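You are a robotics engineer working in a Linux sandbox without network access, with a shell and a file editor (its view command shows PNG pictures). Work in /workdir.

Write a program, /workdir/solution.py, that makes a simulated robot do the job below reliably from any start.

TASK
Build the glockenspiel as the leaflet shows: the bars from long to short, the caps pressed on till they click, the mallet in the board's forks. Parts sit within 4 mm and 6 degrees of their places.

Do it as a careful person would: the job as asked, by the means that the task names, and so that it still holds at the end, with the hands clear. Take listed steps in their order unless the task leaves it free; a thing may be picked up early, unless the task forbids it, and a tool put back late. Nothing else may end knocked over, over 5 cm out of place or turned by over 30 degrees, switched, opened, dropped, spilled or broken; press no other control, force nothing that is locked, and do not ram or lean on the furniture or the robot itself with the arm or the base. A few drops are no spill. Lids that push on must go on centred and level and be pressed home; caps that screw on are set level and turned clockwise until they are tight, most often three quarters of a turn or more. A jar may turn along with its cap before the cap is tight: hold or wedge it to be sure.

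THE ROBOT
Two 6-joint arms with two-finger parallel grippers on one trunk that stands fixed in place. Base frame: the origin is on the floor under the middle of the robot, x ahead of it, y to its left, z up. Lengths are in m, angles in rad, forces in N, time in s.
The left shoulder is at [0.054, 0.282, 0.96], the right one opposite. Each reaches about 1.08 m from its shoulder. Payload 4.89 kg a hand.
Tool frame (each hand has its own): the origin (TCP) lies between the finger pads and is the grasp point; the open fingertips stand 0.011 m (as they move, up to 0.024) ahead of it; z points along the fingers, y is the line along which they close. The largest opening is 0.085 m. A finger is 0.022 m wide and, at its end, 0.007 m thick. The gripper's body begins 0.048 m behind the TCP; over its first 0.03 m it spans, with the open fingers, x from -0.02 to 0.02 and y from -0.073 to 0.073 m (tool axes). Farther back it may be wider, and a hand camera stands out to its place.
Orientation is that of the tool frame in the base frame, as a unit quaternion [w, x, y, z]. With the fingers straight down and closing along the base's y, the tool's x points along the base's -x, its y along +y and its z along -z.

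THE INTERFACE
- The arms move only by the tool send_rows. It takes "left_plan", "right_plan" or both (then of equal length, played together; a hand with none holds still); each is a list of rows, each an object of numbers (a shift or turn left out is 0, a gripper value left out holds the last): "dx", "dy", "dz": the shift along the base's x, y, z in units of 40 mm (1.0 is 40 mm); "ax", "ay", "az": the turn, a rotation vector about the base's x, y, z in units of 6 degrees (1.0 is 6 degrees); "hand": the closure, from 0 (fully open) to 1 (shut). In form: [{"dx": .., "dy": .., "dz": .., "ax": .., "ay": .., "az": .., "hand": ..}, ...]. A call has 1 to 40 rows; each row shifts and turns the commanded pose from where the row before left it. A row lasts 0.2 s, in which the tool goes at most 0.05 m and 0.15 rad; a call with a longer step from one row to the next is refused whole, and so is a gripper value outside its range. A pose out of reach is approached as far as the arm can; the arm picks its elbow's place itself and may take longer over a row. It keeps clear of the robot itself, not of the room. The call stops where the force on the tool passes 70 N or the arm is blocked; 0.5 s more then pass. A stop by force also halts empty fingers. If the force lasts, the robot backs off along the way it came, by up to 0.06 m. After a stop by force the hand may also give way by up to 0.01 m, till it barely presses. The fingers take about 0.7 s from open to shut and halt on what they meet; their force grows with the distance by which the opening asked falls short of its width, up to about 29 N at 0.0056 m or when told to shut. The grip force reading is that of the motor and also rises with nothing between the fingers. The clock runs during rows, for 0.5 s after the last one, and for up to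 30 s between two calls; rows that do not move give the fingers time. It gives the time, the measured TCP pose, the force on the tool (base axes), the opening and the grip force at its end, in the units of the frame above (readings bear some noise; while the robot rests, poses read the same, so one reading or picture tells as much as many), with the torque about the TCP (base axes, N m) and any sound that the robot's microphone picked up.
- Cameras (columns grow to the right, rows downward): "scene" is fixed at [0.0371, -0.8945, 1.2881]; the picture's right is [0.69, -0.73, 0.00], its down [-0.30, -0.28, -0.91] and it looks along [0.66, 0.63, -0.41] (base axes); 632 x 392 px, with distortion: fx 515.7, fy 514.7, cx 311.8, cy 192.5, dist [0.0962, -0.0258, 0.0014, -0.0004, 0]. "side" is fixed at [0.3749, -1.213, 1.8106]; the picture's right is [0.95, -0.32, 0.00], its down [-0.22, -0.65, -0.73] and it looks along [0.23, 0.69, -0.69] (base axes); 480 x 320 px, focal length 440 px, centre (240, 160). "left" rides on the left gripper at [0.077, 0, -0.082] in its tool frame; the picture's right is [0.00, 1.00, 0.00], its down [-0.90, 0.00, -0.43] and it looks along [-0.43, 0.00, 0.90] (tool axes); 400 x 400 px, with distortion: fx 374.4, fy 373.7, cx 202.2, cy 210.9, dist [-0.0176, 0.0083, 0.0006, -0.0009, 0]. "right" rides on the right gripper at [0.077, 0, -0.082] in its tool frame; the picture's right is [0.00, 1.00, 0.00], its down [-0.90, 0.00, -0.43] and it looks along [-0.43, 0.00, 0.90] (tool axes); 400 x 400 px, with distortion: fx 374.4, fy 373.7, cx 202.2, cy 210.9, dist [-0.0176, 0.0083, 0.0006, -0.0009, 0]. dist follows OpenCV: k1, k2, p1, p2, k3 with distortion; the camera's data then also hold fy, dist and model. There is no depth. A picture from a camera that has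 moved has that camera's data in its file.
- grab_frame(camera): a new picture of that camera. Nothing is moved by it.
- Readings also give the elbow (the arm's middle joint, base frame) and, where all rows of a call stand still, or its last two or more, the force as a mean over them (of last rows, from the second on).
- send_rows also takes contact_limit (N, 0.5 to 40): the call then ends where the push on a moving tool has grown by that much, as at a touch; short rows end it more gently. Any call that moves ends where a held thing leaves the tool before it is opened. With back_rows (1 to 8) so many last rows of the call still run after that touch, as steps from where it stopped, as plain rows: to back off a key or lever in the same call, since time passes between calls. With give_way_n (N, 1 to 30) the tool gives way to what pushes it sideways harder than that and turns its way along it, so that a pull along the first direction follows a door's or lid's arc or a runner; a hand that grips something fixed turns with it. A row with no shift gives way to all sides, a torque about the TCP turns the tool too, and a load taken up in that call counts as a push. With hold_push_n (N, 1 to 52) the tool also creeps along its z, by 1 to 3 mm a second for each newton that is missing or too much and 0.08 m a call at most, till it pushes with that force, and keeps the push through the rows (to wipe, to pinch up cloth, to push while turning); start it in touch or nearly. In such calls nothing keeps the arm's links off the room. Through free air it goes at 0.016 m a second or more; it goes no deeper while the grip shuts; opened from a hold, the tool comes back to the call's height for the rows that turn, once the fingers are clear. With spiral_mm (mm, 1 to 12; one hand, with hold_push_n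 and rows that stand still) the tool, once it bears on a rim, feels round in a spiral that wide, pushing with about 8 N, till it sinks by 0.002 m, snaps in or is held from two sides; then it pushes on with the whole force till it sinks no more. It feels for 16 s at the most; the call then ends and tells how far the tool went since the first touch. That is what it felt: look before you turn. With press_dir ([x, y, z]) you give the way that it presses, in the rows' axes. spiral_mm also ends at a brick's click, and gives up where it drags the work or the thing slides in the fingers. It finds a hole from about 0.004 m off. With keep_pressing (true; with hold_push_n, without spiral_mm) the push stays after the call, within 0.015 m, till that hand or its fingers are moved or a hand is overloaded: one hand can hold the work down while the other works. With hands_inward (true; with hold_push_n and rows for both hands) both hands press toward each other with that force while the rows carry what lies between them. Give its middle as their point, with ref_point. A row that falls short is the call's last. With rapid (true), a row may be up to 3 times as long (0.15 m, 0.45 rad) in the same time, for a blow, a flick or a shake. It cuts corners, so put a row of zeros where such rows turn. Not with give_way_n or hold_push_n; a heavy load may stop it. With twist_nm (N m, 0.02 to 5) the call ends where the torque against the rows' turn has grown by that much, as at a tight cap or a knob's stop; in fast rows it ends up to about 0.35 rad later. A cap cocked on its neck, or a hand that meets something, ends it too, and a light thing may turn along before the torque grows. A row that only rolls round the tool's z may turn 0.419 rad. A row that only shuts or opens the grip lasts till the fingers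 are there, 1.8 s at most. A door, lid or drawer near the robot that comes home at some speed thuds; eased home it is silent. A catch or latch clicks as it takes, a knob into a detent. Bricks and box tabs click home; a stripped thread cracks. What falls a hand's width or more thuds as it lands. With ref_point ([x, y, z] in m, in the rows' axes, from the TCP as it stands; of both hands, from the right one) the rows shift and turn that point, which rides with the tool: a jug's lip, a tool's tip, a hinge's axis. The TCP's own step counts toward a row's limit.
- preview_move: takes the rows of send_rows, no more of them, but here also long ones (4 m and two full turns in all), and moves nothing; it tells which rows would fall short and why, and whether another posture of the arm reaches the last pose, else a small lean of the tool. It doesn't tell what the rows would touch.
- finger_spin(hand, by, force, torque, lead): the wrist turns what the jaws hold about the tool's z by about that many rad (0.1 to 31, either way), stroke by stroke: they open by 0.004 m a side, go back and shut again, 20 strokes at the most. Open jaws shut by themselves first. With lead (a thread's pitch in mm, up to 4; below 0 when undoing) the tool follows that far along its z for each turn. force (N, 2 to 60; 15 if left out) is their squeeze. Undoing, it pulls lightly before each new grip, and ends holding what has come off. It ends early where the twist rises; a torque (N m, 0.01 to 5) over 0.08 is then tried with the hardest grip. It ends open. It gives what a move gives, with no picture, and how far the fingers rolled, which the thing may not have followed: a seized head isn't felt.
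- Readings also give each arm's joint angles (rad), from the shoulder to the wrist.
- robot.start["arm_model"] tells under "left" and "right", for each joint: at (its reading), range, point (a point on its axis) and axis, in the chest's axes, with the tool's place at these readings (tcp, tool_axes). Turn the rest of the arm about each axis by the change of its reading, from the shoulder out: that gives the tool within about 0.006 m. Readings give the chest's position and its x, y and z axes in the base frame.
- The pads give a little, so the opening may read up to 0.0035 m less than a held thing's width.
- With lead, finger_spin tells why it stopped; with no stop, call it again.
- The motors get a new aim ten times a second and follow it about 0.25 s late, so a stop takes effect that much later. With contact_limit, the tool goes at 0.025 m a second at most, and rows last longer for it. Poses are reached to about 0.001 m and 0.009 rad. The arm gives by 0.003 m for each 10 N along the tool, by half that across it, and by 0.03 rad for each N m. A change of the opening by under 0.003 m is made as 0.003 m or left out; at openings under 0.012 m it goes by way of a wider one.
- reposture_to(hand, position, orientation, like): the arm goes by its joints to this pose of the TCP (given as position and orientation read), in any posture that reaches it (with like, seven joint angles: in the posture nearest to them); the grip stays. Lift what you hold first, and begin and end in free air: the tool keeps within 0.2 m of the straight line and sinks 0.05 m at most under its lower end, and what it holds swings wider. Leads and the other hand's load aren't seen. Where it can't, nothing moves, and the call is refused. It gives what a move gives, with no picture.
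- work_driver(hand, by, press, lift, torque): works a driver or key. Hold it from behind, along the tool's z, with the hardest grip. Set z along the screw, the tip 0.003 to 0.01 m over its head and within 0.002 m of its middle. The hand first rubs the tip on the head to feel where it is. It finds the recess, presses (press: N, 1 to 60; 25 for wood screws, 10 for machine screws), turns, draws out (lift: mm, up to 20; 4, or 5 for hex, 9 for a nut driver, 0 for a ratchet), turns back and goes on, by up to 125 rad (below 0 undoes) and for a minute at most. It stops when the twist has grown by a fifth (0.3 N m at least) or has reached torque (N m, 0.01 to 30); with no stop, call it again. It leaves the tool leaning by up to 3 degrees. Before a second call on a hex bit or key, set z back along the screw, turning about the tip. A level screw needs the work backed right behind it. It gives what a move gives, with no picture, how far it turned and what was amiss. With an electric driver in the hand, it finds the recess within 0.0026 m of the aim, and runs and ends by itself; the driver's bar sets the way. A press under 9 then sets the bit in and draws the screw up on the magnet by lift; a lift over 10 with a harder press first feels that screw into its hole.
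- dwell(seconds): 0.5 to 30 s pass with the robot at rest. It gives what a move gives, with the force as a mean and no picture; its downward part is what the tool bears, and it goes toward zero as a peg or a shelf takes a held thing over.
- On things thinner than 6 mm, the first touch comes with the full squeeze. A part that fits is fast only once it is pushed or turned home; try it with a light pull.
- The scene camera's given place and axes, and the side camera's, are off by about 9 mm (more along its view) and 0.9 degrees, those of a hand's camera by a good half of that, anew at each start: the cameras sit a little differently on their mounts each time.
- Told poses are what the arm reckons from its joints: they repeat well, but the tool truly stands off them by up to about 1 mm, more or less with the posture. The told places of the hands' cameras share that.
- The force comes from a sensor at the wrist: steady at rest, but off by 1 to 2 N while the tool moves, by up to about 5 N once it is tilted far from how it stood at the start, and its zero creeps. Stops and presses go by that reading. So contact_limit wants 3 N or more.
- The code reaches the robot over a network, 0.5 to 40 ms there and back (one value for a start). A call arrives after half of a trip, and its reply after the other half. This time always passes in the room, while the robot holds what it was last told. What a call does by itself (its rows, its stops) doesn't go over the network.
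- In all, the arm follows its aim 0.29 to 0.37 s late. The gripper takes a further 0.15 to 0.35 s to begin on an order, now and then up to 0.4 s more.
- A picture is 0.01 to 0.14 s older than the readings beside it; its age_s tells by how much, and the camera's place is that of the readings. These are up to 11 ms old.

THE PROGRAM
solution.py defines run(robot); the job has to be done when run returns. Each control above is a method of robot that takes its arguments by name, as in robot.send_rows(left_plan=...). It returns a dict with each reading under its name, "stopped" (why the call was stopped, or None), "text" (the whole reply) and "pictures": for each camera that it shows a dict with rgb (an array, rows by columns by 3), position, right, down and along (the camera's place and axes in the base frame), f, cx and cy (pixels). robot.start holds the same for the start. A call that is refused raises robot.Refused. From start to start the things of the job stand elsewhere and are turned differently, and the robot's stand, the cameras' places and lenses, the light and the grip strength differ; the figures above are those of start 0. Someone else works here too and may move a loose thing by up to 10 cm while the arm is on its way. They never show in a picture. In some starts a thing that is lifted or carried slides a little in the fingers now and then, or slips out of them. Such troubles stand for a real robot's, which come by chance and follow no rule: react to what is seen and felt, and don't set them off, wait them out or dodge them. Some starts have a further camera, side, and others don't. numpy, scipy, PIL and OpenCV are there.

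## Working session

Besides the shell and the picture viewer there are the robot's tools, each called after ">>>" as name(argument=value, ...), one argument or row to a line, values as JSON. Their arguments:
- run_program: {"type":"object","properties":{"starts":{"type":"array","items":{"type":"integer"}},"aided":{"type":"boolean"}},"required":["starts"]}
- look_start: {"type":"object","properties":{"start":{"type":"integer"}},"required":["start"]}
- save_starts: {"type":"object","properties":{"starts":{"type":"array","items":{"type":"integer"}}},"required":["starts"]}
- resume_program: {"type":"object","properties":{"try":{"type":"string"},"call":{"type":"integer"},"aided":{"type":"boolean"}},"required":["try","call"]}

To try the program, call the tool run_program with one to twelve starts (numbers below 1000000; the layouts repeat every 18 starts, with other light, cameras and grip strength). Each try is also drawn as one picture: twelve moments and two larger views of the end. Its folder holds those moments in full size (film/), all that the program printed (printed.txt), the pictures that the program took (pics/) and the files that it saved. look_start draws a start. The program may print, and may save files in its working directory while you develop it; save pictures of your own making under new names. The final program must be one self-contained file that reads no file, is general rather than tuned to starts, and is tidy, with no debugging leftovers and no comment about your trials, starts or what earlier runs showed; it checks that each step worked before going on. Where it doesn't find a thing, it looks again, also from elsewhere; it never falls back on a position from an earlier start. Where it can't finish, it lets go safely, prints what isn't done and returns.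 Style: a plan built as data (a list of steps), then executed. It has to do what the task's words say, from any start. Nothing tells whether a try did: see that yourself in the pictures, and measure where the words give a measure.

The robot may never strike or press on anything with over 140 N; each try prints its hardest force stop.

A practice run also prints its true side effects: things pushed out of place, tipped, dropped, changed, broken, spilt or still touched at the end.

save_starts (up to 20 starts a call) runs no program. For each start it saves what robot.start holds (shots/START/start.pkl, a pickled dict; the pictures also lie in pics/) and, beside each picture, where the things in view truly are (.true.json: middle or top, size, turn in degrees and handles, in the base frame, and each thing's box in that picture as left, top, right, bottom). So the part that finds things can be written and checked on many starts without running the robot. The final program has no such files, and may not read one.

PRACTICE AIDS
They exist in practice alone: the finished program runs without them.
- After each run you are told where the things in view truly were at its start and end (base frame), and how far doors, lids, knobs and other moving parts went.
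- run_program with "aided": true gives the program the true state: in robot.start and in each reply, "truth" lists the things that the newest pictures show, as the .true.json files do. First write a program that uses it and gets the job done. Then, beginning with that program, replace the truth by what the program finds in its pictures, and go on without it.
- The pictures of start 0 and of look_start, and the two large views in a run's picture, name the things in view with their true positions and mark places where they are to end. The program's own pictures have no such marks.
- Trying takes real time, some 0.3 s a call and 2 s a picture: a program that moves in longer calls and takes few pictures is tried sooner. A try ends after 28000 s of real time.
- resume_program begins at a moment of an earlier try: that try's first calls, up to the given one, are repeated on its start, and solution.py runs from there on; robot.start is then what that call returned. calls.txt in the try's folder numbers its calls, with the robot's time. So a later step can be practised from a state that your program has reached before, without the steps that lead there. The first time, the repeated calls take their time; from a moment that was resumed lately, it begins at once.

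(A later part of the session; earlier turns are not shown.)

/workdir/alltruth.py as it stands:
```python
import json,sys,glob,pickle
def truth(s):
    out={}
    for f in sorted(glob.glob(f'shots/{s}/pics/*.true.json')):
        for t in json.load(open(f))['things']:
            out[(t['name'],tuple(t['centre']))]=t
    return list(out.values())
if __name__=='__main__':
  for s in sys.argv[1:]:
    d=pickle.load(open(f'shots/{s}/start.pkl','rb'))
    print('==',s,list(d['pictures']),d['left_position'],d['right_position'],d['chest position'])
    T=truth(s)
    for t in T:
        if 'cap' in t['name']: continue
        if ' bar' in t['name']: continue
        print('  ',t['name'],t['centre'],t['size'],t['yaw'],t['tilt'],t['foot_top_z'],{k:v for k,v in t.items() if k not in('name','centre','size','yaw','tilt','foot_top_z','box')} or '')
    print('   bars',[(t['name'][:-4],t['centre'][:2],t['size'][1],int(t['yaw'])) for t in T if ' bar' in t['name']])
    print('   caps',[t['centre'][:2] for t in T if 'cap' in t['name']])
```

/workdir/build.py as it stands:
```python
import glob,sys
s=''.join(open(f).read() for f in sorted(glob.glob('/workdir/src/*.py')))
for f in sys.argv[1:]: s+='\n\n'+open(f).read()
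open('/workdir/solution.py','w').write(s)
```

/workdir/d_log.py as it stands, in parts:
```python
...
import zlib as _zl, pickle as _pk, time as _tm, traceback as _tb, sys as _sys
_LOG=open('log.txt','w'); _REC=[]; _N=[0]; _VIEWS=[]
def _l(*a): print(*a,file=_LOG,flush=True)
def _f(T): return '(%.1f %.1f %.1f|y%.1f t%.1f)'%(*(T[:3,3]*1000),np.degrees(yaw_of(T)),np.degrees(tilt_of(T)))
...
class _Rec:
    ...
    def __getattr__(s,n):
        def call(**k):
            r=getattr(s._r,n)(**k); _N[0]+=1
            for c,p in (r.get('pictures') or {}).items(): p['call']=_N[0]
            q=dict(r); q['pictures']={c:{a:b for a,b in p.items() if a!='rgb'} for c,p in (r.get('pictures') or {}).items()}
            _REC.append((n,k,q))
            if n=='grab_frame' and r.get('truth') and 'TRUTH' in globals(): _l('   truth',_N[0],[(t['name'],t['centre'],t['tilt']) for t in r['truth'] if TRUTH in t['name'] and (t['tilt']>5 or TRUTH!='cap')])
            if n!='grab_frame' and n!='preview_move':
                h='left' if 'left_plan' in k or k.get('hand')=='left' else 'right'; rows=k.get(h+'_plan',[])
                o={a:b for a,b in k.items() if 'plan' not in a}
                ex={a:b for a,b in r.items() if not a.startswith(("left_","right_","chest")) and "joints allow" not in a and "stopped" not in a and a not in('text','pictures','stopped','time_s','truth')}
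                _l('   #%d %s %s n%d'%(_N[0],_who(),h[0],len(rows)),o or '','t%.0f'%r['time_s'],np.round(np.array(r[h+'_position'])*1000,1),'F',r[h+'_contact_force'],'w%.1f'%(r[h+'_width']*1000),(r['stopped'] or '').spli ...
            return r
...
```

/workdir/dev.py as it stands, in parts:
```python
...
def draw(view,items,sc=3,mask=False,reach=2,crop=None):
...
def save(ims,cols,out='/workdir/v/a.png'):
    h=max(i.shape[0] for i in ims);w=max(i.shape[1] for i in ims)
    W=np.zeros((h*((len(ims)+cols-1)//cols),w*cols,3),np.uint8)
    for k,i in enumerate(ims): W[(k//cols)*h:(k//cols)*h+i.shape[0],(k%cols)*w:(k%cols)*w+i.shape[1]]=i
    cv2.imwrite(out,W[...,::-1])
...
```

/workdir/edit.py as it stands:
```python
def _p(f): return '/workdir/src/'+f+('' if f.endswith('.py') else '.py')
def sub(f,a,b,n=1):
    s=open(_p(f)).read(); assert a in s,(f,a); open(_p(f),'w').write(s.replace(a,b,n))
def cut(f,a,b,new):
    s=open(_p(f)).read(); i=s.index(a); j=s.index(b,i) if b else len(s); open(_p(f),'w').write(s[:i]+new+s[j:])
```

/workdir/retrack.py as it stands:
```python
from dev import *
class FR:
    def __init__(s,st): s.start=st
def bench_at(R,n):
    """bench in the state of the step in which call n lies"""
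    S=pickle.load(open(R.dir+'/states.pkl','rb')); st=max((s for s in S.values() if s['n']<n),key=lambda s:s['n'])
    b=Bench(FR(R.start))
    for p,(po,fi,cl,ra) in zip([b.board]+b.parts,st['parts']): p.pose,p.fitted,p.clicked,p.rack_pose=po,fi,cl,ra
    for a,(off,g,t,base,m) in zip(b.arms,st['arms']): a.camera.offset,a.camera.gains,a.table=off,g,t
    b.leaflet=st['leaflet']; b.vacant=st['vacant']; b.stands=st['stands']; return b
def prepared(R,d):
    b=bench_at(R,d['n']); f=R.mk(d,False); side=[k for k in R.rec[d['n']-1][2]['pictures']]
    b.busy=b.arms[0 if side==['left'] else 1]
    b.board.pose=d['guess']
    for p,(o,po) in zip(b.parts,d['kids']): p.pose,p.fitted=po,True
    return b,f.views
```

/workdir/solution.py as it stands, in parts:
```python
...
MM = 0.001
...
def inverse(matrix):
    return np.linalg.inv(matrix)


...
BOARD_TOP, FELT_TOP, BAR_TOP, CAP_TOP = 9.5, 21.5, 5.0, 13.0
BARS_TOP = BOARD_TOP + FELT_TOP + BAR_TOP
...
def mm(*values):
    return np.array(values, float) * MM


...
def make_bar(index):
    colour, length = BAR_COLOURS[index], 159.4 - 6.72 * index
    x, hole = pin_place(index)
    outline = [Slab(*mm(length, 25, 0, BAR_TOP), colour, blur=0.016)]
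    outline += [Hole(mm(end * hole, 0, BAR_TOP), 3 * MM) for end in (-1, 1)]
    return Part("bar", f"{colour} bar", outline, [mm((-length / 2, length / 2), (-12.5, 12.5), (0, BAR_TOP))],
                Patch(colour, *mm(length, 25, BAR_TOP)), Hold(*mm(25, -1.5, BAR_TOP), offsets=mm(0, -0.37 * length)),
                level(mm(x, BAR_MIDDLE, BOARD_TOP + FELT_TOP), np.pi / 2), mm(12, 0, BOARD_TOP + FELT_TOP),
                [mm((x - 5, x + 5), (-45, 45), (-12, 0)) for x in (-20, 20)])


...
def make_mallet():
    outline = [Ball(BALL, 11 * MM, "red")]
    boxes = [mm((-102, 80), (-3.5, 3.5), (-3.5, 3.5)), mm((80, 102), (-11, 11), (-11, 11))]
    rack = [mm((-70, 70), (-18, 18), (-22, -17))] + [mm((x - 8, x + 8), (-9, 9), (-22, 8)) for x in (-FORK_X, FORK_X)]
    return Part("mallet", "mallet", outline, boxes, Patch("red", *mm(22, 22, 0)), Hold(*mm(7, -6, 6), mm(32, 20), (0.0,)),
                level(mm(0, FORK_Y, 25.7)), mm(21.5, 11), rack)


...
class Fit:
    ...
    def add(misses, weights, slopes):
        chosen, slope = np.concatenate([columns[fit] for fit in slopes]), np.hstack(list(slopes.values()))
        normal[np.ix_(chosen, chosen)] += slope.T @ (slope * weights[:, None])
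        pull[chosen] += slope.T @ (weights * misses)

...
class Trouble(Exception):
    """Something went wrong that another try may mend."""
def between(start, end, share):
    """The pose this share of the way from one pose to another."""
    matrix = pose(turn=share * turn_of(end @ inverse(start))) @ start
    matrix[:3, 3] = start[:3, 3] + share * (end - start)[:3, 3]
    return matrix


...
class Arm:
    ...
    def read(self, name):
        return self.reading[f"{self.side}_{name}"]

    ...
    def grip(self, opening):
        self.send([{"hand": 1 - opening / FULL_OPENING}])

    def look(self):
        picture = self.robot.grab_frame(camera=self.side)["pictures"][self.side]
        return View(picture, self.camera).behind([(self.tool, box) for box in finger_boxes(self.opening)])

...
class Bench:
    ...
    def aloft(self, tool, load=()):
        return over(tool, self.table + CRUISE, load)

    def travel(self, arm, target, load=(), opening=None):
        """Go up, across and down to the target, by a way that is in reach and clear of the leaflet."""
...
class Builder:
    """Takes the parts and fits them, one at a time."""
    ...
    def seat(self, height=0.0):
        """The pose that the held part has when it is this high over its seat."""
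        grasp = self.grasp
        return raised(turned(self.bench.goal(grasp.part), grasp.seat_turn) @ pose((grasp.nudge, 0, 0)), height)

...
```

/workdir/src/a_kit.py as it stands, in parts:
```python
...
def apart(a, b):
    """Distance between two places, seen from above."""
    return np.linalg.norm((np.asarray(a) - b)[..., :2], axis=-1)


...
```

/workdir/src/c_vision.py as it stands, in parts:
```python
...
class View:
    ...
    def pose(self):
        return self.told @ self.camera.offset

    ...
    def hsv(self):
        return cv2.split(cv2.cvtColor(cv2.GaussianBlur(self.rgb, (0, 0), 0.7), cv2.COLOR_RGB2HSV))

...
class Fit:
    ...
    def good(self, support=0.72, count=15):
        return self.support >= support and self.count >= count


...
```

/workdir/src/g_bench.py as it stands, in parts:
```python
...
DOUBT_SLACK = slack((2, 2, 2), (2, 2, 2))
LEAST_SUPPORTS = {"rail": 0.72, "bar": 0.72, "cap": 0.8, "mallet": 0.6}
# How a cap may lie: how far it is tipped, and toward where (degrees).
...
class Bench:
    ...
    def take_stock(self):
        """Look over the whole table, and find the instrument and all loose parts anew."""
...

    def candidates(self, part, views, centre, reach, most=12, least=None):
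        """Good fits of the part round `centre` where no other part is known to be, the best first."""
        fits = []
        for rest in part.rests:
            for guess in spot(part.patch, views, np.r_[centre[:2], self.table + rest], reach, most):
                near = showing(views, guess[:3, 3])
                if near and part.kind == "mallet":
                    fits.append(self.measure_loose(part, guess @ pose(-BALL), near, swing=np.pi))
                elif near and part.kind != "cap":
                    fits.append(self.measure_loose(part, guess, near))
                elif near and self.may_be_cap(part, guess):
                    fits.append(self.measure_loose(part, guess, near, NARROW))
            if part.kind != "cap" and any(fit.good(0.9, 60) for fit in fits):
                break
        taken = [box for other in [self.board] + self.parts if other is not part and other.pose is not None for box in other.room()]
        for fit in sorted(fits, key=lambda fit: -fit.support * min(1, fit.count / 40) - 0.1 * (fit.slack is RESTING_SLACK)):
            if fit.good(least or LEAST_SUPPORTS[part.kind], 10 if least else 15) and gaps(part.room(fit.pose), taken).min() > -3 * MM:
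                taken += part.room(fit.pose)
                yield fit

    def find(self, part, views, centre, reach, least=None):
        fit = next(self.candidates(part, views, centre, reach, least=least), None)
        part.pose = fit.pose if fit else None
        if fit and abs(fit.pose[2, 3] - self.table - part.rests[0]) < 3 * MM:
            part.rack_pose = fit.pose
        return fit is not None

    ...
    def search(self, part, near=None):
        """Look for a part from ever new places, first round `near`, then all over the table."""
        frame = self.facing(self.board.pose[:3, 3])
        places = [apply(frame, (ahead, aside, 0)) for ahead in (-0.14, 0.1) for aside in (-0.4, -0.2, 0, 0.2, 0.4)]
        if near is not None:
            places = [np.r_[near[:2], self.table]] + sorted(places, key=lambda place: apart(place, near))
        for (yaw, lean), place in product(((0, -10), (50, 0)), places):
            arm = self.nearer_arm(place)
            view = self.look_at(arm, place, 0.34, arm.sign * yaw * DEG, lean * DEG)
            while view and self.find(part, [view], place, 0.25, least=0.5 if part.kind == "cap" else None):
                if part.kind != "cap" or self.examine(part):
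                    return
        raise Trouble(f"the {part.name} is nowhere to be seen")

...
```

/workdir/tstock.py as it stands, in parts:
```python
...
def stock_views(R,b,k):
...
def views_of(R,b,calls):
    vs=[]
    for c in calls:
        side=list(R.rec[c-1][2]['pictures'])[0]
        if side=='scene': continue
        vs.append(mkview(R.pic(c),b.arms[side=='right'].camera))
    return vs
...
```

View /workdir/v/a.png

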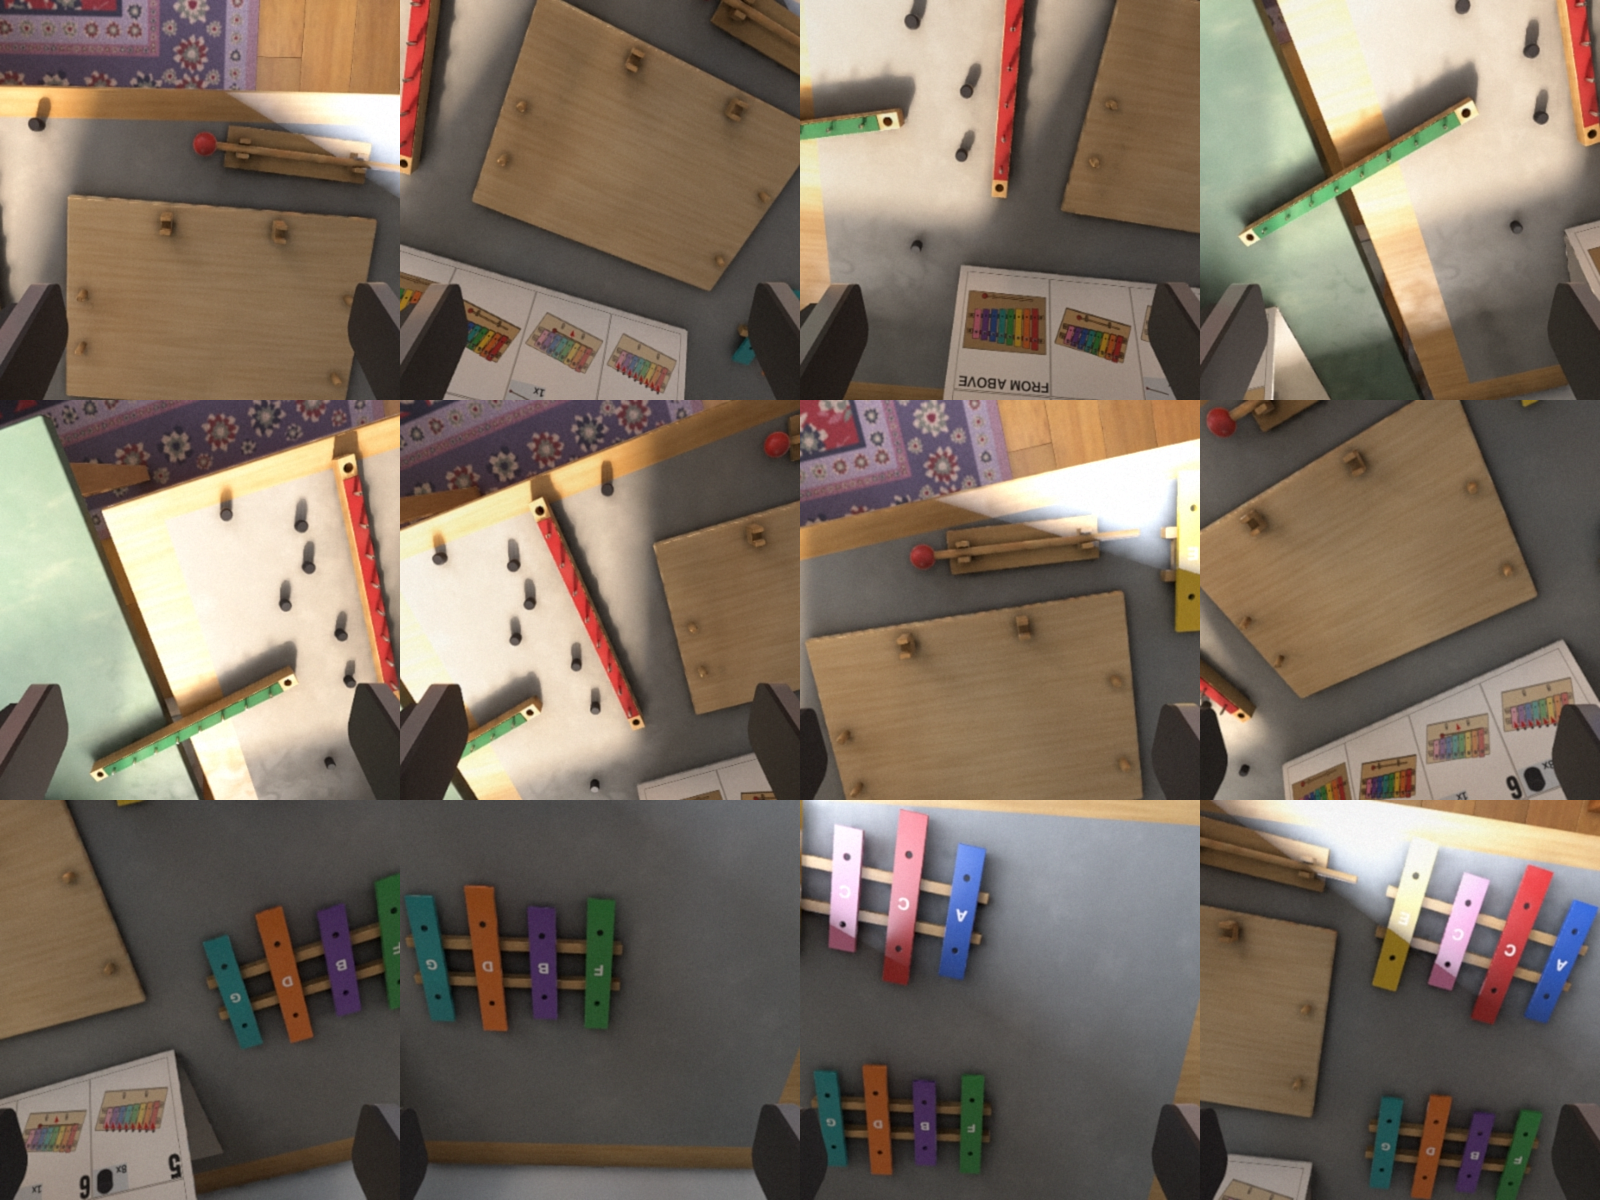

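```bash
cd /workdir && python3 - <<'E'
from edit import *
sub('c_vision','''        return cv2.split(cv2.cvtColor(cv2.GaussianBlur(self.rgb, (0, 0), 0.7), cv2.COLOR_RGB2HSV))''',
'''        levelled = np.minimum(self.rgb, self.camera.gains.min())  # what is overexposed has no colour cast
        return cv2.split(cv2.cvtColor(cv2.GaussianBlur(levelled, (0, 0), 0.7), cv2.COLOR_RGB2HSV))''')
E
cat > tstat.py <<'E'
# true vs false supports in the first stock: python3 tstat.py RUN...
from tstock import *
for name in sys.argv[1:]:
    R=Run(name); n,calls=stock_views(R,None,0)[0]; b=bench_at(R,n); b.busy=b.arms[0]; vs=views_of(R,b,calls[-12:])
    b.tour=lambda arm,looks,c,vs=vs,b=b: vs if arm is b.arms[0] else []
    log=[]; ml=b.measure_loose
    def m(part,*a,**k):
        f=ml(part,*a,**k); log.append((part,f)); return f
    b.measure_loose=m; t=time.process_time(); b.take_stock(); t=time.process_time()-t
    out=[]; T={t['name'].replace('felted ',''):t for t in truth(int(R.dir.split('start')[-1])%18)}
    for p in b.parts:
        if p.kind=='cap': continue
        fs=[f for q,f in log if q is p]
        if p.pose is None: out.append(p.name+' NONE'); continue
        tr=max(f.support for f in fs if f.pose is p.pose); fa=[(round(f.support,2),f.count) for f in fs if apart(f.pose[:3,3],p.pose[:3,3])>0.02 and f.count>=15 and f.support>0.62]
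        off=p.name in T and apart(p.pose[:3,3],np.array(T[p.name]['centre']))>0.006
        if tr<0.9 or fa or off: out.append('%s%s %.2f %s'%(p.name,' OFF' if off else '',tr,sorted(fa)[::-1][:2]))
    fs=[f for q,f in log if q.kind=='cap']; got=[c.pose for c in b.caps if c.pose is not None]
    tr=[max(f.support for f in fs if f.pose is p) for p in got]; fa=[(round(f.support,2),f.count) for f in fs if all(apart(f.pose[:3,3],p[:3,3])>0.012 for p in got) and f.count>=15]
    print(name,'%.0fs'%t,'caps',len(got),'%.2f'%min(tr),sorted(fa)[::-1][:2],'|',' | '.join(out))
E
timeout 560 python3 tstat.py 024_start13 024_start10 024_start11 024_start15 024_start16 024_start24 024_start25 024_start36 2>&1 | sed 's/np.float64//g'
```

```text
024_start13 22s caps 8 0.94 [((0.71), 34), ((0.66), 29)] | red rail 0.94 [((0.71), 526), ((0.63), 462)] | green rail 0.98 [((0.72), 494), ((0.67), 556)] | orange bar 1.00 [((0.66), 317)] | yellow bar 1.00 [((0.85), 183), ((0.7), 132)] | green bar 1.00 [((0.94), 136), ((0.79), 132)] | teal bar 0.99 [((0.63), 214)] | blue bar 1.00 [((0.63), 210)] | purple bar 1.00 [((0.64), 232)]
024_start10 20s caps 8 0.94 [((0.65), 47), ((0.63), 39)] | red rail 0.92 [((0.71), 536), ((0.68), 645)] | green rail 0.97 [((0.67), 570), ((0.63), 467)] | red bar 1.00 [((0.71), 137), ((0.68), 52)] | orange bar 1.00 [((0.73), 341), ((0.66), 274)] | yellow bar 1.00 [((0.67), 205)] | green bar 1.00 [((0.64), 220), ((0.62), 224)] | teal bar 1.00 [((0.7), 243), ((0.66), 249)] | blue bar 1.00 [((0.75), 132), ((0.7), 176)] | purple bar 1.00 [((0.65), 305), ((0.65), 273)] | pink bar 1.00 [((0.7), 83)]
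024_start11 19s caps 8 1.00 [((0.78), 47), ((0.66), 16)] | red rail 0.92 [((0.73), 605), ((0.68), 457)] | green rail 0.98 [((0.67), 550), ((0.65), 465)] | orange bar 1.00 [((0.65), 345), ((0.64), 194)] | green bar 1.00 [((0.95), 141), ((0.68), 318)] | teal bar 1.00 [((0.66), 317)] | blue bar 1.00 [((0.63), 182)] | purple bar 1.00 [((0.66), 237)]
024_start15 25s caps 8 0.80 [((0.85), 18), ((0.67), 36)] | red rail 0.92 [((0.67), 557)] | green rail 0.87 [((0.72), 649), ((0.71), 639)] | red bar 1.00 [((0.81), 180), ((0.81), 44)] | orange bar 1.00 [((0.73), 278)] | yellow bar 1.00 [((0.8), 88), ((0.71), 170)] | green bar 1.00 [((0.81), 128), ((0.63), 273)] | teal bar 1.00 [((0.7), 197)] | blue bar 1.00 [((0.84), 78), ((0.73), 113)] | purple bar 1.00 [((0.73), 286), ((0.66), 197)] | pink bar 0.99 [((0.65), 94)]
024_start16 25s caps 8 0.98 [((0.78), 21), ((0.76), 54)] | red rail 0.89 [((0.72), 562), ((0.7), 545)] | green rail 0.95 [((0.76), 605), ((0.71), 519)] | red bar 0.91 [((0.63), 146)] | orange bar 1.00 [((0.65), 341)] | yellow bar 0.99 [((0.67), 223)] | green bar 1.00 [((0.65), 141), ((0.62), 168)] | teal bar 1.00 [((0.69), 265), ((0.63), 249)] | blue bar 1.00 [((0.68), 113), ((0.66), 190)] | purple bar 1.00 [((0.67), 255), ((0.63), 234)] | pink bar 0.94 [((0.69), 162), ((0.68), 61)]
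024_start24 23s caps 8 0.89 [((0.73), 35), ((0.68), 29)] | red rail 0.96 [((0.74), 621), ((0.7), 498)] | green rail 0.97 [((0.83), 536), ((0.76), 518)] | red bar 1.00 [((0.65), 188), ((0.63), 214)] | orange bar 1.00 [((0.63), 283)] | yellow bar 1.00 [((0.69), 207), ((0.68), 221)] | green bar 1.00 [((0.67), 321), ((0.66), 329)] | teal bar 1.00 [((0.66), 311)] | blue bar 1.00 [((0.67), 168), ((0.65), 190)] | purple bar 1.00 [((0.66), 280), ((0.65), 302)] | pink bar 1.00 [((0.65), 88)]
024_start25 27s caps 8 0.93 [((0.66), 40), ((0.63), 26)] | red rail 0.81 [] | green rail 0.96 [((0.67), 600), ((0.65), 582)] | red bar 0.81 [] | orange bar 1.00 [((0.63), 282)] | green bar 1.00 [((0.63), 294), ((0.63), 264)] | teal bar 1.00 [((0.65), 311), ((0.62), 289)] | blue bar 1.00 [((0.65), 190)]
024_start36 23s caps 8 0.95 [((0.75), 30), ((0.68), 35)] | red rail 0.83 [((0.67), 496), ((0.65), 486)] | green rail 0.91 [((0.71), 477), ((0.65), 581)] | orange bar 1.00 [((0.63), 290), ((0.62), 256)] | yellow bar 0.98 [((0.67), 118)] | green bar 1.00 [((0.98), 142), ((0.92), 153)] | teal bar 1.00 [((0.68), 307), ((0.66), 287)] | blue bar 1.00 [((0.69), 124), ((0.65), 182)] | purple bar 1.00 [((0.68), 256), ((0.63), 228)] | pink bar 0.99 [((0.7), 58), ((0.64), 74)]
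```

```bash
cd /workdir && cat > t34.py <<'E'
from tstock import *
ims=[]
for name,pn in (('024_start36','green bar'),('024_start13','green bar'),('024_start15','blue bar'),('024_start13','yellow bar')):
    R=Run(name); n,calls=stock_views(R,None,0)[0]; b=bench_at(R,n); b.busy=b.arms[0]; vs=views_of(R,b,calls[-12:])
    for p in b.rails: b.find(p,vs,b.board.pose[:3,3],0.72)
    log=[]; ml=b.measure_loose
    def m(part,*a,**k):
        f=ml(part,*a,**k); log.append(f); return f
    b.measure_loose=m; p=[q for q in b.parts if q.name==pn][0]; b.find(p,vs,b.board.pose[:3,3],0.72)
    for f in sorted(log,key=lambda f:-f.support)[:3]:
        print(name,fmt(f.pose),'%.2f'%f.support,f.count)
    f=[f for f in sorted(log,key=lambda f:-f.support) if apart(f.pose[:3,3],p.pose[:3,3])>0.02][0]
    ims.append(draw(f.views[0],[(f.outline,f.pose)],2))
save(ims,2)
E
python3 t34.py
```

```text
024_start36 (970.2 316.2 731.8 | yaw -0.01 tilt 0.01) 1.00 390
024_start36 (890.9 -632.2 731.8 | yaw 103.42 tilt 0.00) 0.97 139
024_start36 (880.5 -588.8 731.8 | yaw 103.48 tilt 0.00) 0.96 153
024_start13 (849.3 449.2 730.6 | yaw 14.59 tilt 0.00) 1.00 489
024_start13 (699.9 -222.7 719.8 | yaw 1.84 tilt 0.62) 0.94 134
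024_start13 (673.0 -223.6 719.5 | yaw 1.88 tilt 0.45) 0.79 134
024_start15 (733.7 340.8 731.1 | yaw 174.21 tilt 0.00) 1.00 208
024_start15 (665.1 347.4 731.1 | yaw 174.65 tilt 0.00) 0.84 78
024_start15 (702.9 343.9 731.1 | yaw 174.34 tilt 0.00) 0.74 114
024_start13 (690.2 272.6 730.7 | yaw 178.18 tilt 0.01) 1.00 364
024_start13 (569.9 -290.0 735.4 | yaw 90.04 tilt 0.82) 0.85 182
024_start13 (569.4 -328.1 730.5 | yaw 90.09 tilt 0.00) 0.70 135
```

```bash
cd /workdir && python3 - <<'E'
from edit import *
sub('g_bench','''LEAST_SUPPORTS = {"rail": 0.72, "bar": 0.72, "cap": 0.8, "mallet": 0.6}''','''# The support and the number of edge points with which a loose part counts as found.
EVIDENCE = {"rail": (0.72, 40), "bar": (0.76, 40), "cap": (0.8, 15), "mallet": (0.6, 15)}
HINT = (0.5, 10)''')
sub('g_bench','''most=12, least=None):''','''most=12, evidence=None):''')
sub('g_bench','''            if fit.good(least or LEAST_SUPPORTS[part.kind], 10 if least else 15) and gaps''','''            if fit.good(*evidence or EVIDENCE[part.kind]) and gaps''')
sub('g_bench','''    def find(self, part, views, centre, reach, least=None):
        fit = next(self.candidates(part, views, centre, reach, least=least), None)''','''    def find(self, part, views, centre, reach, evidence=None):
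        fit = next(self.candidates(part, views, centre, reach, evidence=evidence), None)''')
sub('g_bench','''place, 0.25, least=0.5 if part.kind == "cap" else None):''','''place, 0.25, HINT if part.kind == "cap" else None):''')
E
for r in runs/*/log.txt; do grep -B3 "slipped out" $r | grep "^   #\|^STEP\|see_held" | tail -2 | cut -c1-130 | sed "s|^|$(echo $r | cut -d/ -f2) |"; done; cat d_drop.py; cat mkresume.py; grep -h "left the tool" runs/024_start10/calls.txt | head -2 | cut -c1-300
```

```text
021_start8    #74 _align l n1  t662 [816.7  15.4 808.5] F [-0.2, -0.1, 0.5] w25.2   
021_start8    #75 _align l n1  t663 [816.7  15.4 808.6] F [-0.2, -0.2, 0.0] w0.0   
022_start8    #716 _align r n1  t1725 [1026.4 -176.2  810.4] F [0.2, 0.7, 0.2] w25.2   
022_start8    #717 _align r n1  t1726 [1026.5 -175.9  811.4] F [-0.4, 0.1, 0.1] w0.0   
023_start8    #152 travel r n4  t2337 [1092.6 -269.6  810.8] F [0.2, 0.4, -0.8] w12.7   
023_start8    #153 travel r n15  t2340 [923.1 -93.  829.9] F [0.2, 0.4, -0.6] w0.0 the held thing left the tool;   
024_start10    #388 travel r n4  t542 [ 708.4 -467.5  809.4] F [0.2, 0.1, 0.3] w12.9   
024_start10    #389 travel r n15  t544 [ 777.3 -333.8  820.5] F [0.1, -0.2, 0.5] w0.0 the held thing left the tool;   
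024_start16   fit see_held cap 4 [333] (983.2 -327.0 719.3|y0.0 t0.1) d (0.53 -0.66 0.02|0.12 -0.03 0.00) sup 1.00 n9
024_start16    #334 travel r n4  t485 [ 979.5 -326.5  809.4] F [-0.2, -0.1, -1.4] w0.0 the held thing left the tool;   
024_start25   fit see_held cap 2 [420] (936.3 -121.6 719.8|y15.0 t0.2) d (0.35 0.63 0.06|-0.12 -0.18 -0.00) sup 1.00 n9
024_start25    #421 travel r n4  t564 [ 932.8 -122.7  810.9] F [0.5, 0.9, -0.8] w0.0 the held thing left the tool;   
TRUTH='cap'
DROPPED={'cap 2':(0.2,75),'cap 3':(0.6,0),'cap 4':(0.2,-50),'cap 5':(0.3,45)}
_al=Builder.align
def _align(s):
    g=s.grasp; spec=DROPPED.pop(g.part.name,None)
    if spec is None: return _al(s)
    b=s.bench; goal=s.seat(0)@inverse(g.held); T=between(g.arm.tool,goal,spec[0])
    T[:3,:3]=stance(g.arm.bearing(T[:3,3]),spec[1]*DEG)[:3,:3] if spec[1] else T[:3,:3]
    T[2,3]=b.table
    b.travel(g.arm,b.aloft(T,g.load),g.load); _l('DROP',g.part.name,_f(g.pose))
    g.arm.grip(g.part.hold.width+0.012); g.arm.grip(0.0); raise Trouble('it slipped out of the fingers')
Builder.align=_align
import sys,pickle,glob,os
d=glob.glob('/workdir/runs/%s*'%sys.argv[1])[0]; S=pickle.load(open(d+'/states.pkl','rb'))[sys.argv[2].split('>')[0]]; st,rec=pickle.load(open(d+'/rec.pkl','rb'))
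A=pickle.load(open(d+'/states.pkl','rb'))
if 'vacant' not in S and 'fit the red rail' in A: S['vacant']=[p[0][:3,3] for p,q in zip(A['fit the red rail']['parts'][1:3],S['parts'][1:3]) if q[1]]
st=dict(st); st['pictures']={c:{k:v for k,v in p.items() if k!='rgb'} for c,p in st['pictures'].items()}
last=[r for n,k,r in rec[:S['n']] if n!='grab_frame'][-1]
open('/workdir/d_resume.py','w').write("""
_S,_ST,_LAST=_pk.loads(%r)
_mp=make_plan; _bi=Bench.__init__
def _binit(b,robot):
    robot.start=_ST; _bi(b,robot)
    for p,v in zip([b.board]+b.parts,_S['parts']): p.pose,p.fitted,p.clicked,p.rack_pose=(*v,None)[:4]
    for a,v in zip(b.arms,_S['arms']): a.camera.offset,a.camera.gains,a.table,a.base,a.mount=v; a.reading=_LAST
    b.leaflet=_S['leaflet']; b.vacant=_S.get('vacant',[]); b.stands=_S.get('stands',[c.pose[:3,3] for c in b.loose_caps if c.pose is not None]); b.busy=None if _S['busy'] is None else b.arms[_S['busy']]
Bench.__init__=_binit
def make_plan(*a):
    P=_mp(*a); W=[s.words for s in P]; k=W.index(%r); return P[k:k+%d]
"""%(pickle.dumps((S,st,last)),sys.argv[2].split('>')[-1],int(sys.argv[3]) if len(sys.argv)>3 else 99))
os.system('cd /workdir && python3 build.py d_log.py d_resume.py '+' '.join(sys.argv[4:])); print(os.path.basename(d),'call',S['n']+len(open(d+'/calls.txt').read().strip().split(chr(10)))-len(rec))
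```

```bash
cd /workdir && python3 - <<'E'
from edit import *
sub('b_parts','''mm(12, 0, BOARD_TOP + FELT_TOP),''','''mm(12, 0, BOARD_TOP + FELT_TOP, 42),''')
sub('b_parts','''mm(21.5, 11), rack)''','''mm(21.5, 11, BARS_TOP + 11), rack)''')
s=open('d_log.py').read()
a=s.index("            if n=='grab_frame' and r.get('truth')"); b=s.index("            if n!='grab_frame' and n!='preview_move'")
s=s[:a]+"""            for t in (r.get('truth') or []):
                if any(w in t['name'].replace('felted ','') for w in _WATCH) and _SEEN.get(t['name'])!=(t['centre'],t['tilt']) and (t['name']!='pin cap' or t['tilt']>5):
                    _SEEN[t['name']]=(t['centre'],t['tilt']); _l('   truth #%d'%_N[0],t['name'],t['centre'],'yaw',t['yaw'],'tilt',t['tilt'])
"""+s[b:]
s=s.replace("_VIEWS=[]\n","_VIEWS=[]; _WATCH=set(); _SEEN={}\n",1)
open('d_log.py','w').write(s)
E
cat > d_drop2.py <<'E'
CHANCE={'rail':0.5,'bar':0.4,'mallet':1.0,'cap':0}
_DONE=set(); _RNG=[]
_al=Builder.align
def _align(s):
    g=s.grasp; b=s.bench
    if not _RNG: _RNG.append(np.random.default_rng(int(abs(b.board.pose[0,3]*1e7))))
    rng=_RNG[0]; _WATCH.clear()
    if g.part.name in _DONE or rng.random()>CHANCE[g.part.kind]: _DONE.add(g.part.name); return _al(s)
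    _DONE.add(g.part.name); share=rng.choice([0,0.25,0.5,0.7,0.85,1.0])
    goal=b.aloft(s.seat(50*MM)@inverse(g.held),g.load); T=between(b.aloft(g.arm.tool,g.load),goal,share)
    b.travel(g.arm,T,g.load); _l('DROP #%d'%_N[0],g.part.name,share,_f(g.pose))
    g.arm.grip(g.part.hold.width+0.004); g.arm.grip(0.0); _WATCH.add(g.part.name); g.arm.look(); raise Trouble('it slipped out of the fingers')
Builder.align=_align
_mp2=make_plan
def make_plan(*a): return [s for s in _mp2(*a) if 'cap' not in s.words and 'check' not in s.words]
E
python3 build.py d_log.py d_drop2.py && python3 -m pyflakes solution.py 2>/dev/null | head
```

```text
(no output)
```

>>> run_program(
  starts=[0,1,2,3,4,5],
  aided=true,
)

```text
start 0: the program ran to its end; ended at 500 s after 317 calls; force stops 0; side effects: none; picture: runs/025_start0/film.png
truly, at the start (base frame, m): glockenspiel board middle [0.827, -0.09, 0.735], turned -93.0 degrees; red felted rail middle [0.769, -0.329, 0.739], turned -178.0 degrees; green felted rail middle [0.881, -0.572, 0.736], turned -76.0 degrees; red bar middle [0.717, 0.245, 0.734], turned -98.0 degrees; orange bar middle [0.97, 0.206, 0.734], turned -90.0 degrees; yellow bar middle [0.701, 0.136, 0.734], turned -98.0 degrees; green bar middle [0.97, 0.316, 0.734], turned -90.0 degrees; teal bar middle [0.97, 0.151, 0.734], turned -90.0 degrees; blue bar middle [0.725, 0.299, 0.734], turned -98.0 degrees; purple bar middle [0.97, 0.261, 0.734], turned -90.0 degrees; pink bar middle [0.709, 0.19, 0.734], turned -98.0 degrees; mallet middle [0.662, -0.013, 0.741], turned -96.0 degrees; pin cap middle [0.677, -0.386, 0.726], turned -179.0 degrees; pin cap middle [0.758, -0.42, 0.726], turned -43.0 degrees; pin cap middle [0.813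, -0.366, 0.726], turned -170.0 degrees; pin cap middle [0.723, -0.387, 0.726], turned 35.0 degrees
truly, at the end (base frame, m): glockenspiel board middle [0.827, -0.09, 0.735], turned -93.0 degrees; red felted rail middle [0.883, -0.092, 0.748], turned -97.0 degrees; green felted rail middle [0.807, -0.088, 0.745], turned 90.0 degrees; red bar middle [0.748, 0.189, 0.739], turned -97.0 degrees; orange bar middle [0.97, 0.206, 0.734], turned -90.0 degrees; yellow bar middle [0.701, 0.136, 0.734], turned -98.0 degrees; green bar middle [0.97, 0.316, 0.734], turned -90.0 degrees; teal bar middle [0.97, 0.151, 0.734], turned -90.0 degrees; blue bar middle [0.725, 0.299, 0.734], turned -98.0 degrees; purple bar middle [0.97, 0.261, 0.734], turned -90.0 degrees; pink bar middle [0.708, 0.194, 0.734], turned -96.0 degrees; mallet middle [0.662, -0.013, 0.741], turned -96.0 degrees; pin cap middle [0.677, -0.386, 0.726], turned -179.0 degrees; pin cap middle [0.758, -0.42, 0.726], turned -43.0 degrees; pin cap middle [0.813, -0.366, 0.726], turned -170.0 degrees; pin cap middle [0.723, -0.387, 0.726], turned 35.0 degrees
Trying to fit the red bar: it slipped out of the fingers.
Trying to fit the red bar: the red bar doesn't lie in the hand as it should.
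Trying to fit the red bar: the red bar won't go on.
Trying to fit the red bar: the board isn't where it was.
Not done: fit the red bar; fit the orange bar; fit the yellow bar; fit the green bar; fit the teal bar; fit the blue bar; fit the purple bar; fit the pink bar; fit the mallet

start 1: the program ran to its end; ended at 1182 s after 689 calls; force stops 0; side effects: none; picture: runs/025_start1/film.png
truly, at the start (base frame, m): glockenspiel board middle [0.801, 0.017, 0.735], turned -85.0 degrees; red felted rail middle [0.739, -0.225, 0.739], turned -3.0 degrees; green felted rail middle [0.845, -0.268, 0.736], turned 2.0 degrees; red bar middle [0.674, 0.379, 0.734], turned -101.0 degrees; orange bar middle [0.844, 0.321, 0.734], turned -118.0 degrees; yellow bar middle [0.654, 0.271, 0.734], turned -101.0 degrees; green bar middle [0.895, 0.418, 0.734], turned -118.0 degrees; teal bar middle [0.819, 0.272, 0.734], turned -118.0 degrees; blue bar middle [0.685, 0.433, 0.734], turned -101.0 degrees; purple bar middle [0.87, 0.369, 0.734], turned -118.0 degrees; pink bar middle [0.664, 0.325, 0.734], turned -101.0 degrees; mallet middle [0.623, 0.0, 0.741], turned -86.0 degrees; pin cap middle [0.79, -0.182, 0.726], turned 96.0 degrees; pin cap middle [0.777, -0.342, 0.726], turned -106.0 degrees; pin cap middle [0.96, -0.37, 0.726], turned 145.0 degrees; pin cap middle [0.821, -0.364, 0.726], turned 6.0 degrees
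truly, at the end (base frame, m): glockenspiel board middle [0.8, 0.016, 0.735], turned -85.0 degrees; red felted rail middle [0.855, 0.02, 0.748], turned 91.0 degrees; green felted rail middle [0.78, 0.015, 0.745], turned 98.0 degrees; red bar middle [0.809, 0.13, 0.753], turned -86.0 degrees; orange bar middle [0.81, 0.098, 0.753], turned -85.0 degrees; yellow bar middle [0.813, 0.066, 0.753], turned -86.0 degrees; green bar middle [0.895, 0.418, 0.734], turned -118.0 degrees; teal bar middle [0.817, 0.27, 0.734], turned -109.0 degrees; blue bar middle [0.685, 0.433, 0.734], turned -101.0 degrees; purple bar middle [0.87, 0.369, 0.734], turned -118.0 degrees; pink bar middle [0.664, 0.325, 0.734], turned -101.0 degrees; mallet middle [0.623, 0.0, 0.741], turned -86.0 degrees; pin cap middle [0.79, -0.182, 0.726], turned 96.0 degrees; pin cap middle [0.777, -0.342, 0.726], turned -106.0 degrees; pin cap middle [0.96, -0.37, 0.726], turned 145.0 degrees; pin cap middle [0.821, -0.364, 0.726], turned 6.0 degrees
Trying to fit the red rail: it slipped out of the fingers.
Trying to fit the orange bar: it slipped out of the fingers.
Trying to fit the orange bar: the fingers didn't shut on the orange bar.
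Trying to fit the yellow bar: it slipped out of the fingers.
Trying to fit the yellow bar: the yellow bar doesn't stay where it was seen.
Trying to fit the yellow bar: the fingers met something on their way to the yellow bar.
Trying to fit the yellow bar: the yellow bar doesn't stay where it was seen.
Not done: fit the yellow bar; fit the green bar; fit the teal bar; fit the blue bar; fit the purple bar; fit the pink bar; fit the mallet

start 2: the program ran to its end; ended at 655 s after 454 calls; force stops 0; side effects: none; picture: runs/025_start2/film.png
truly, at the start (base frame, m): glockenspiel board middle [0.83, -0.084, 0.735], turned -89.0 degrees; red felted rail middle [0.614, -0.215, 0.739], turned -90.0 degrees; green felted rail middle [0.898, -0.358, 0.736], turned -173.0 degrees; red bar middle [0.712, 0.246, 0.734], turned -85.0 degrees; orange bar middle [0.913, 0.195, 0.734], turned -98.0 degrees; yellow bar middle [0.721, 0.136, 0.734], turned -85.0 degrees; green bar middle [0.928, 0.304, 0.734], turned -98.0 degrees; teal bar middle [0.905, 0.14, 0.734], turned -98.0 degrees; blue bar middle [0.708, 0.301, 0.734], turned -85.0 degrees; purple bar middle [0.92, 0.249, 0.734], turned -98.0 degrees; pink bar middle [0.716, 0.191, 0.734], turned -85.0 degrees; mallet middle [0.666, -0.065, 0.741], turned -89.0 degrees; pin cap middle [0.889, -0.482, 0.726], turned 106.0 degrees; pin cap middle [0.768, -0.456, 0.726], turned -71.0 degrees; pin cap middle [0.726, -0.472, 0.726], turned 75.0 degrees; pin cap middle [0.82, -0.27, 0.726], turned 24.0 degrees
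truly, at the end (base frame, m): glockenspiel board middle [0.83, -0.084, 0.735], turned -89.0 degrees; red felted rail middle [0.886, -0.082, 0.748], turned -92.0 degrees; green felted rail middle [0.81, -0.084, 0.745], turned -85.0 degrees; red bar middle [0.846, 0.029, 0.753], turned -88.0 degrees; orange bar middle [0.847, -0.002, 0.753], turned -89.0 degrees; yellow bar middle [0.847, -0.035, 0.753], turned -89.0 degrees; green bar middle [0.848, -0.067, 0.753], turned -89.0 degrees; teal bar middle [0.848, -0.099, 0.753], turned -89.0 degrees; blue bar middle [0.849, -0.131, 0.753], turned -89.0 degrees; purple bar middle [0.849, -0.162, 0.753], turned -89.0 degrees; pink bar middle [0.85, -0.195, 0.753], turned -89.0 degrees; mallet middle [0.735, -0.084, 0.746], turned -88.0 degrees; pin cap middle [0.889, -0.482, 0.726], turned 106.0 degrees; pin cap middle [0.768, -0.456, 0.726], turned -71.0 degrees; pin cap middle [0.726, -0.472, 0.726], turned 75.0 degrees; pin cap middle [0.82, -0.27, 0.726], turned 24.0 degrees
Trying to fit the red rail: it slipped out of the fingers.
Trying to fit the red bar: it slipped out of the fingers.
Trying to fit the pink bar: it slipped out of the fingers.
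Trying to fit the mallet: it slipped out of the fingers.

start 3: the program ran to its end; ended at 565 s after 312 calls; force stops 0; side effects: none; picture: runs/025_start3/film.png
truly, at the start (base frame, m): glockenspiel board middle [0.876, 0.009, 0.735], turned -96.0 degrees; red felted rail middle [0.829, -0.195, 0.739], turned -2.0 degrees; green felted rail middle [0.829, -0.28, 0.736], turned -3.0 degrees; red bar middle [0.722, 0.372, 0.734], turned -91.0 degrees; orange bar middle [0.936, 0.301, 0.734], turned -82.0 degrees; yellow bar middle [0.721, 0.262, 0.734], turned -91.0 degrees; green bar middle [0.92, 0.409, 0.734], turned -82.0 degrees; teal bar middle [0.944, 0.246, 0.734], turned -82.0 degrees; blue bar middle [0.723, 0.427, 0.734], turned -91.0 degrees; purple bar middle [0.928, 0.355, 0.734], turned -82.0 degrees; pink bar middle [0.722, 0.317, 0.734], turned -91.0 degrees; mallet middle [0.641, -0.063, 0.741], turned -92.0 degrees; pin cap middle [0.826, -0.364, 0.726], turned -106.0 degrees; pin cap middle [0.68, -0.343, 0.726], turned -58.0 degrees; pin cap middle [0.632, -0.232, 0.726], turned 86.0 degrees; pin cap middle [0.717, -0.36, 0.726], turned 79.0 degrees
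truly, at the end (base frame, m): glockenspiel board middle [0.876, 0.009, 0.735], turned -96.0 degrees; red felted rail middle [0.932, 0.004, 0.748], turned 81.0 degrees; green felted rail middle [0.827, -0.314, 0.728], turned -4.0 degrees; red bar middle [0.722, 0.372, 0.734], turned -91.0 degrees; orange bar middle [0.936, 0.301, 0.734], turned -82.0 degrees; yellow bar middle [0.721, 0.262, 0.734], turned -91.0 degrees; green bar middle [0.92, 0.409, 0.734], turned -82.0 degrees; teal bar middle [0.944, 0.246, 0.734], turned -82.0 degrees; blue bar middle [0.723, 0.427, 0.734], turned -91.0 degrees; purple bar middle [0.928, 0.355, 0.734], turned -82.0 degrees; pink bar middle [0.722, 0.317, 0.734], turned -91.0 degrees; mallet middle [0.641, -0.063, 0.741], turned -92.0 degrees; pin cap middle [0.826, -0.364, 0.726], turned -106.0 degrees; pin cap middle [0.68, -0.343, 0.726], turned -58.0 degrees; pin cap middle [0.632, -0.232, 0.726], turned 86.0 degrees; pin cap middle [0.717, -0.36, 0.726], turned 79.0 degrees
Trying to fit the green rail: it slipped out of the fingers.
Trying to fit the green rail: the green rail is nowhere to be seen.
Trying to fit the green rail: the green rail is nowhere to be seen.
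Trying to fit the green rail: the green rail is nowhere to be seen.
Not done: fit the green rail; fit the red bar; fit the orange bar; fit the yellow bar; fit the green bar; fit the teal bar; fit the blue bar; fit the purple bar; fit the pink bar; fit the mallet

start 4: the program ran to its end; ended at 973 s after 539 calls; force stops 0; side effects: none; picture: runs/025_start4/film.png
truly, at the start (base frame, m): glockenspiel board middle [0.856, -0.088, 0.735], turned 90.0 degrees; red felted rail middle [0.821, -0.284, 0.739], turned 2.0 degrees; green felted rail middle [0.965, -0.393, 0.736], turned -1.0 degrees; red bar middle [0.732, 0.267, 0.734], turned -90.0 degrees; orange bar middle [0.924, 0.18, 0.734], turned -109.0 degrees; yellow bar middle [0.731, 0.157, 0.734], turned -90.0 degrees; green bar middle [0.96, 0.284, 0.734], turned -109.0 degrees; teal bar middle [0.906, 0.128, 0.734], turned -109.0 degrees; blue bar middle [0.732, 0.322, 0.734], turned -90.0 degrees; purple bar middle [0.942, 0.232, 0.734], turned -109.0 degrees; pink bar middle [0.731, 0.212, 0.734], turned -90.0 degrees; mallet middle [0.679, -0.019, 0.741], turned -74.0 degrees; pin cap middle [0.668, -0.334, 0.726], turned -75.0 degrees; pin cap middle [0.789, -0.383, 0.726], turned -106.0 degrees; pin cap middle [0.832, -0.428, 0.726], turned 32.0 degrees; pin cap middle [0.694, -0.187, 0.726], turned -60.0 degrees
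truly, at the end (base frame, m): glockenspiel board middle [0.856, -0.088, 0.735], turned 90.0 degrees; red felted rail middle [0.801, -0.089, 0.748], turned 87.0 degrees; green felted rail middle [0.876, -0.088, 0.745], turned 94.0 degrees; red bar middle [0.839, -0.202, 0.753], turned 90.0 degrees; orange bar middle [0.839, -0.169, 0.753], turned -89.0 degrees; yellow bar middle [0.838, -0.137, 0.753], turned -89.0 degrees; green bar middle [0.839, -0.105, 0.753], turned -89.0 degrees; teal bar middle [0.906, 0.128, 0.734], turned -109.0 degrees; blue bar middle [0.732, 0.322, 0.734], turned -90.0 degrees; purple bar middle [0.942, 0.232, 0.734], turned -109.0 degrees; pink bar middle [0.731, 0.212, 0.734], turned -90.0 degrees; mallet middle [0.672, -0.021, 0.741], turned -79.0 degrees; pin cap middle [0.668, -0.334, 0.726], turned -75.0 degrees; pin cap middle [0.789, -0.383, 0.726], turned -106.0 degrees; pin cap middle [0.832, -0.428, 0.726], turned 32.0 degrees; pin cap middle [0.694, -0.187, 0.726], turned -60.0 degrees
Trying to fit the red rail: it slipped out of the fingers.
Trying to fit the red bar: it slipped out of the fingers.
Trying to fit the yellow bar: it slipped out of the fingers.
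Trying to fit the green bar: it slipped out of the fingers.
Trying to fit the green bar: the green bar is nowhere to be seen.
Trying to fit the green bar: the green bar is nowhere to be seen.
Trying to fit the green bar: the green bar is nowhere to be seen.
Not done: fit the green bar; fit the teal bar; fit the blue bar; fit the purple bar; fit the pink bar; fit the mallet

start 5: the program ran to its end; ended at 1021 s after 622 calls; force stops 0; side effects: none; picture: runs/025_start5/film.png
truly, at the start (base frame, m): glockenspiel board middle [0.79, -0.095, 0.735], turned -96.0 degrees; red felted rail middle [0.743, -0.314, 0.739], turned 0.0 degrees; green felted rail middle [0.728, -0.385, 0.736], turned 0.0 degrees; red bar middle [0.66, 0.23, 0.734], turned -88.0 degrees; orange bar middle [0.91, 0.205, 0.734], turned -123.0 degrees; yellow bar middle [0.664, 0.121, 0.734], turned -88.0 degrees; green bar middle [0.969, 0.297, 0.734], turned -123.0 degrees; teal bar middle [0.88, 0.159, 0.734], turned -123.0 degrees; blue bar middle [0.658, 0.285, 0.734], turned -88.0 degrees; purple bar middle [0.939, 0.251, 0.734], turned -123.0 degrees; pink bar middle [0.662, 0.175, 0.734], turned -88.0 degrees; mallet middle [0.608, -0.099, 0.741], turned -99.0 degrees; pin cap middle [0.567, -0.325, 0.726], turned -17.0 degrees; pin cap middle [0.92, -0.48, 0.726], turned 178.0 degrees; pin cap middle [0.94, -0.301, 0.726], turned 146.0 degrees; pin cap middle [0.779, -0.484, 0.726], turned 89.0 degrees
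truly, at the end (base frame, m): glockenspiel board middle [0.79, -0.094, 0.735], turned -96.0 degrees; red felted rail middle [0.846, -0.099, 0.748], turned 81.0 degrees; green felted rail middle [0.771, -0.091, 0.745], turned 87.0 degrees; red bar middle [0.819, 0.017, 0.753], turned 84.0 degrees; orange bar middle [0.816, -0.015, 0.753], turned -96.0 degrees; yellow bar middle [0.814, -0.047, 0.753], turned -97.0 degrees; green bar middle [0.81, -0.079, 0.753], turned -96.0 degrees; teal bar middle [0.806, -0.111, 0.753], turned -96.0 degrees; blue bar middle [0.803, -0.143, 0.753], turned -97.0 degrees; purple bar middle [0.8, -0.175, 0.753], turned -97.0 degrees; pink bar middle [0.662, 0.175, 0.734], turned -88.0 degrees; mallet middle [0.608, -0.099, 0.741], turned -99.0 degrees; pin cap middle [0.567, -0.325, 0.726], turned -17.0 degrees; pin cap middle [0.92, -0.48, 0.726], turned 178.0 degrees; pin cap middle [0.94, -0.301, 0.726], turned 146.0 degrees; pin cap middle [0.779, -0.484, 0.726], turned 89.0 degrees
Trying to fit the green rail: it slipped out of the fingers.
Trying to fit the red bar: it slipped out of the fingers.
Trying to fit the teal bar: it slipped out of the fingers.
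Trying to fit the blue bar: it slipped out of the fingers.
Trying to fit the purple bar: it slipped out of the fingers.
Trying to fit the purple bar: the purple bar is nowhere to be seen.
Trying to fit the purple bar: the purple bar is nowhere to be seen.
Trying to fit the purple bar: the purple bar is nowhere to be seen.
Not done: fit the purple bar; fit the pink bar; fit the mallet
```

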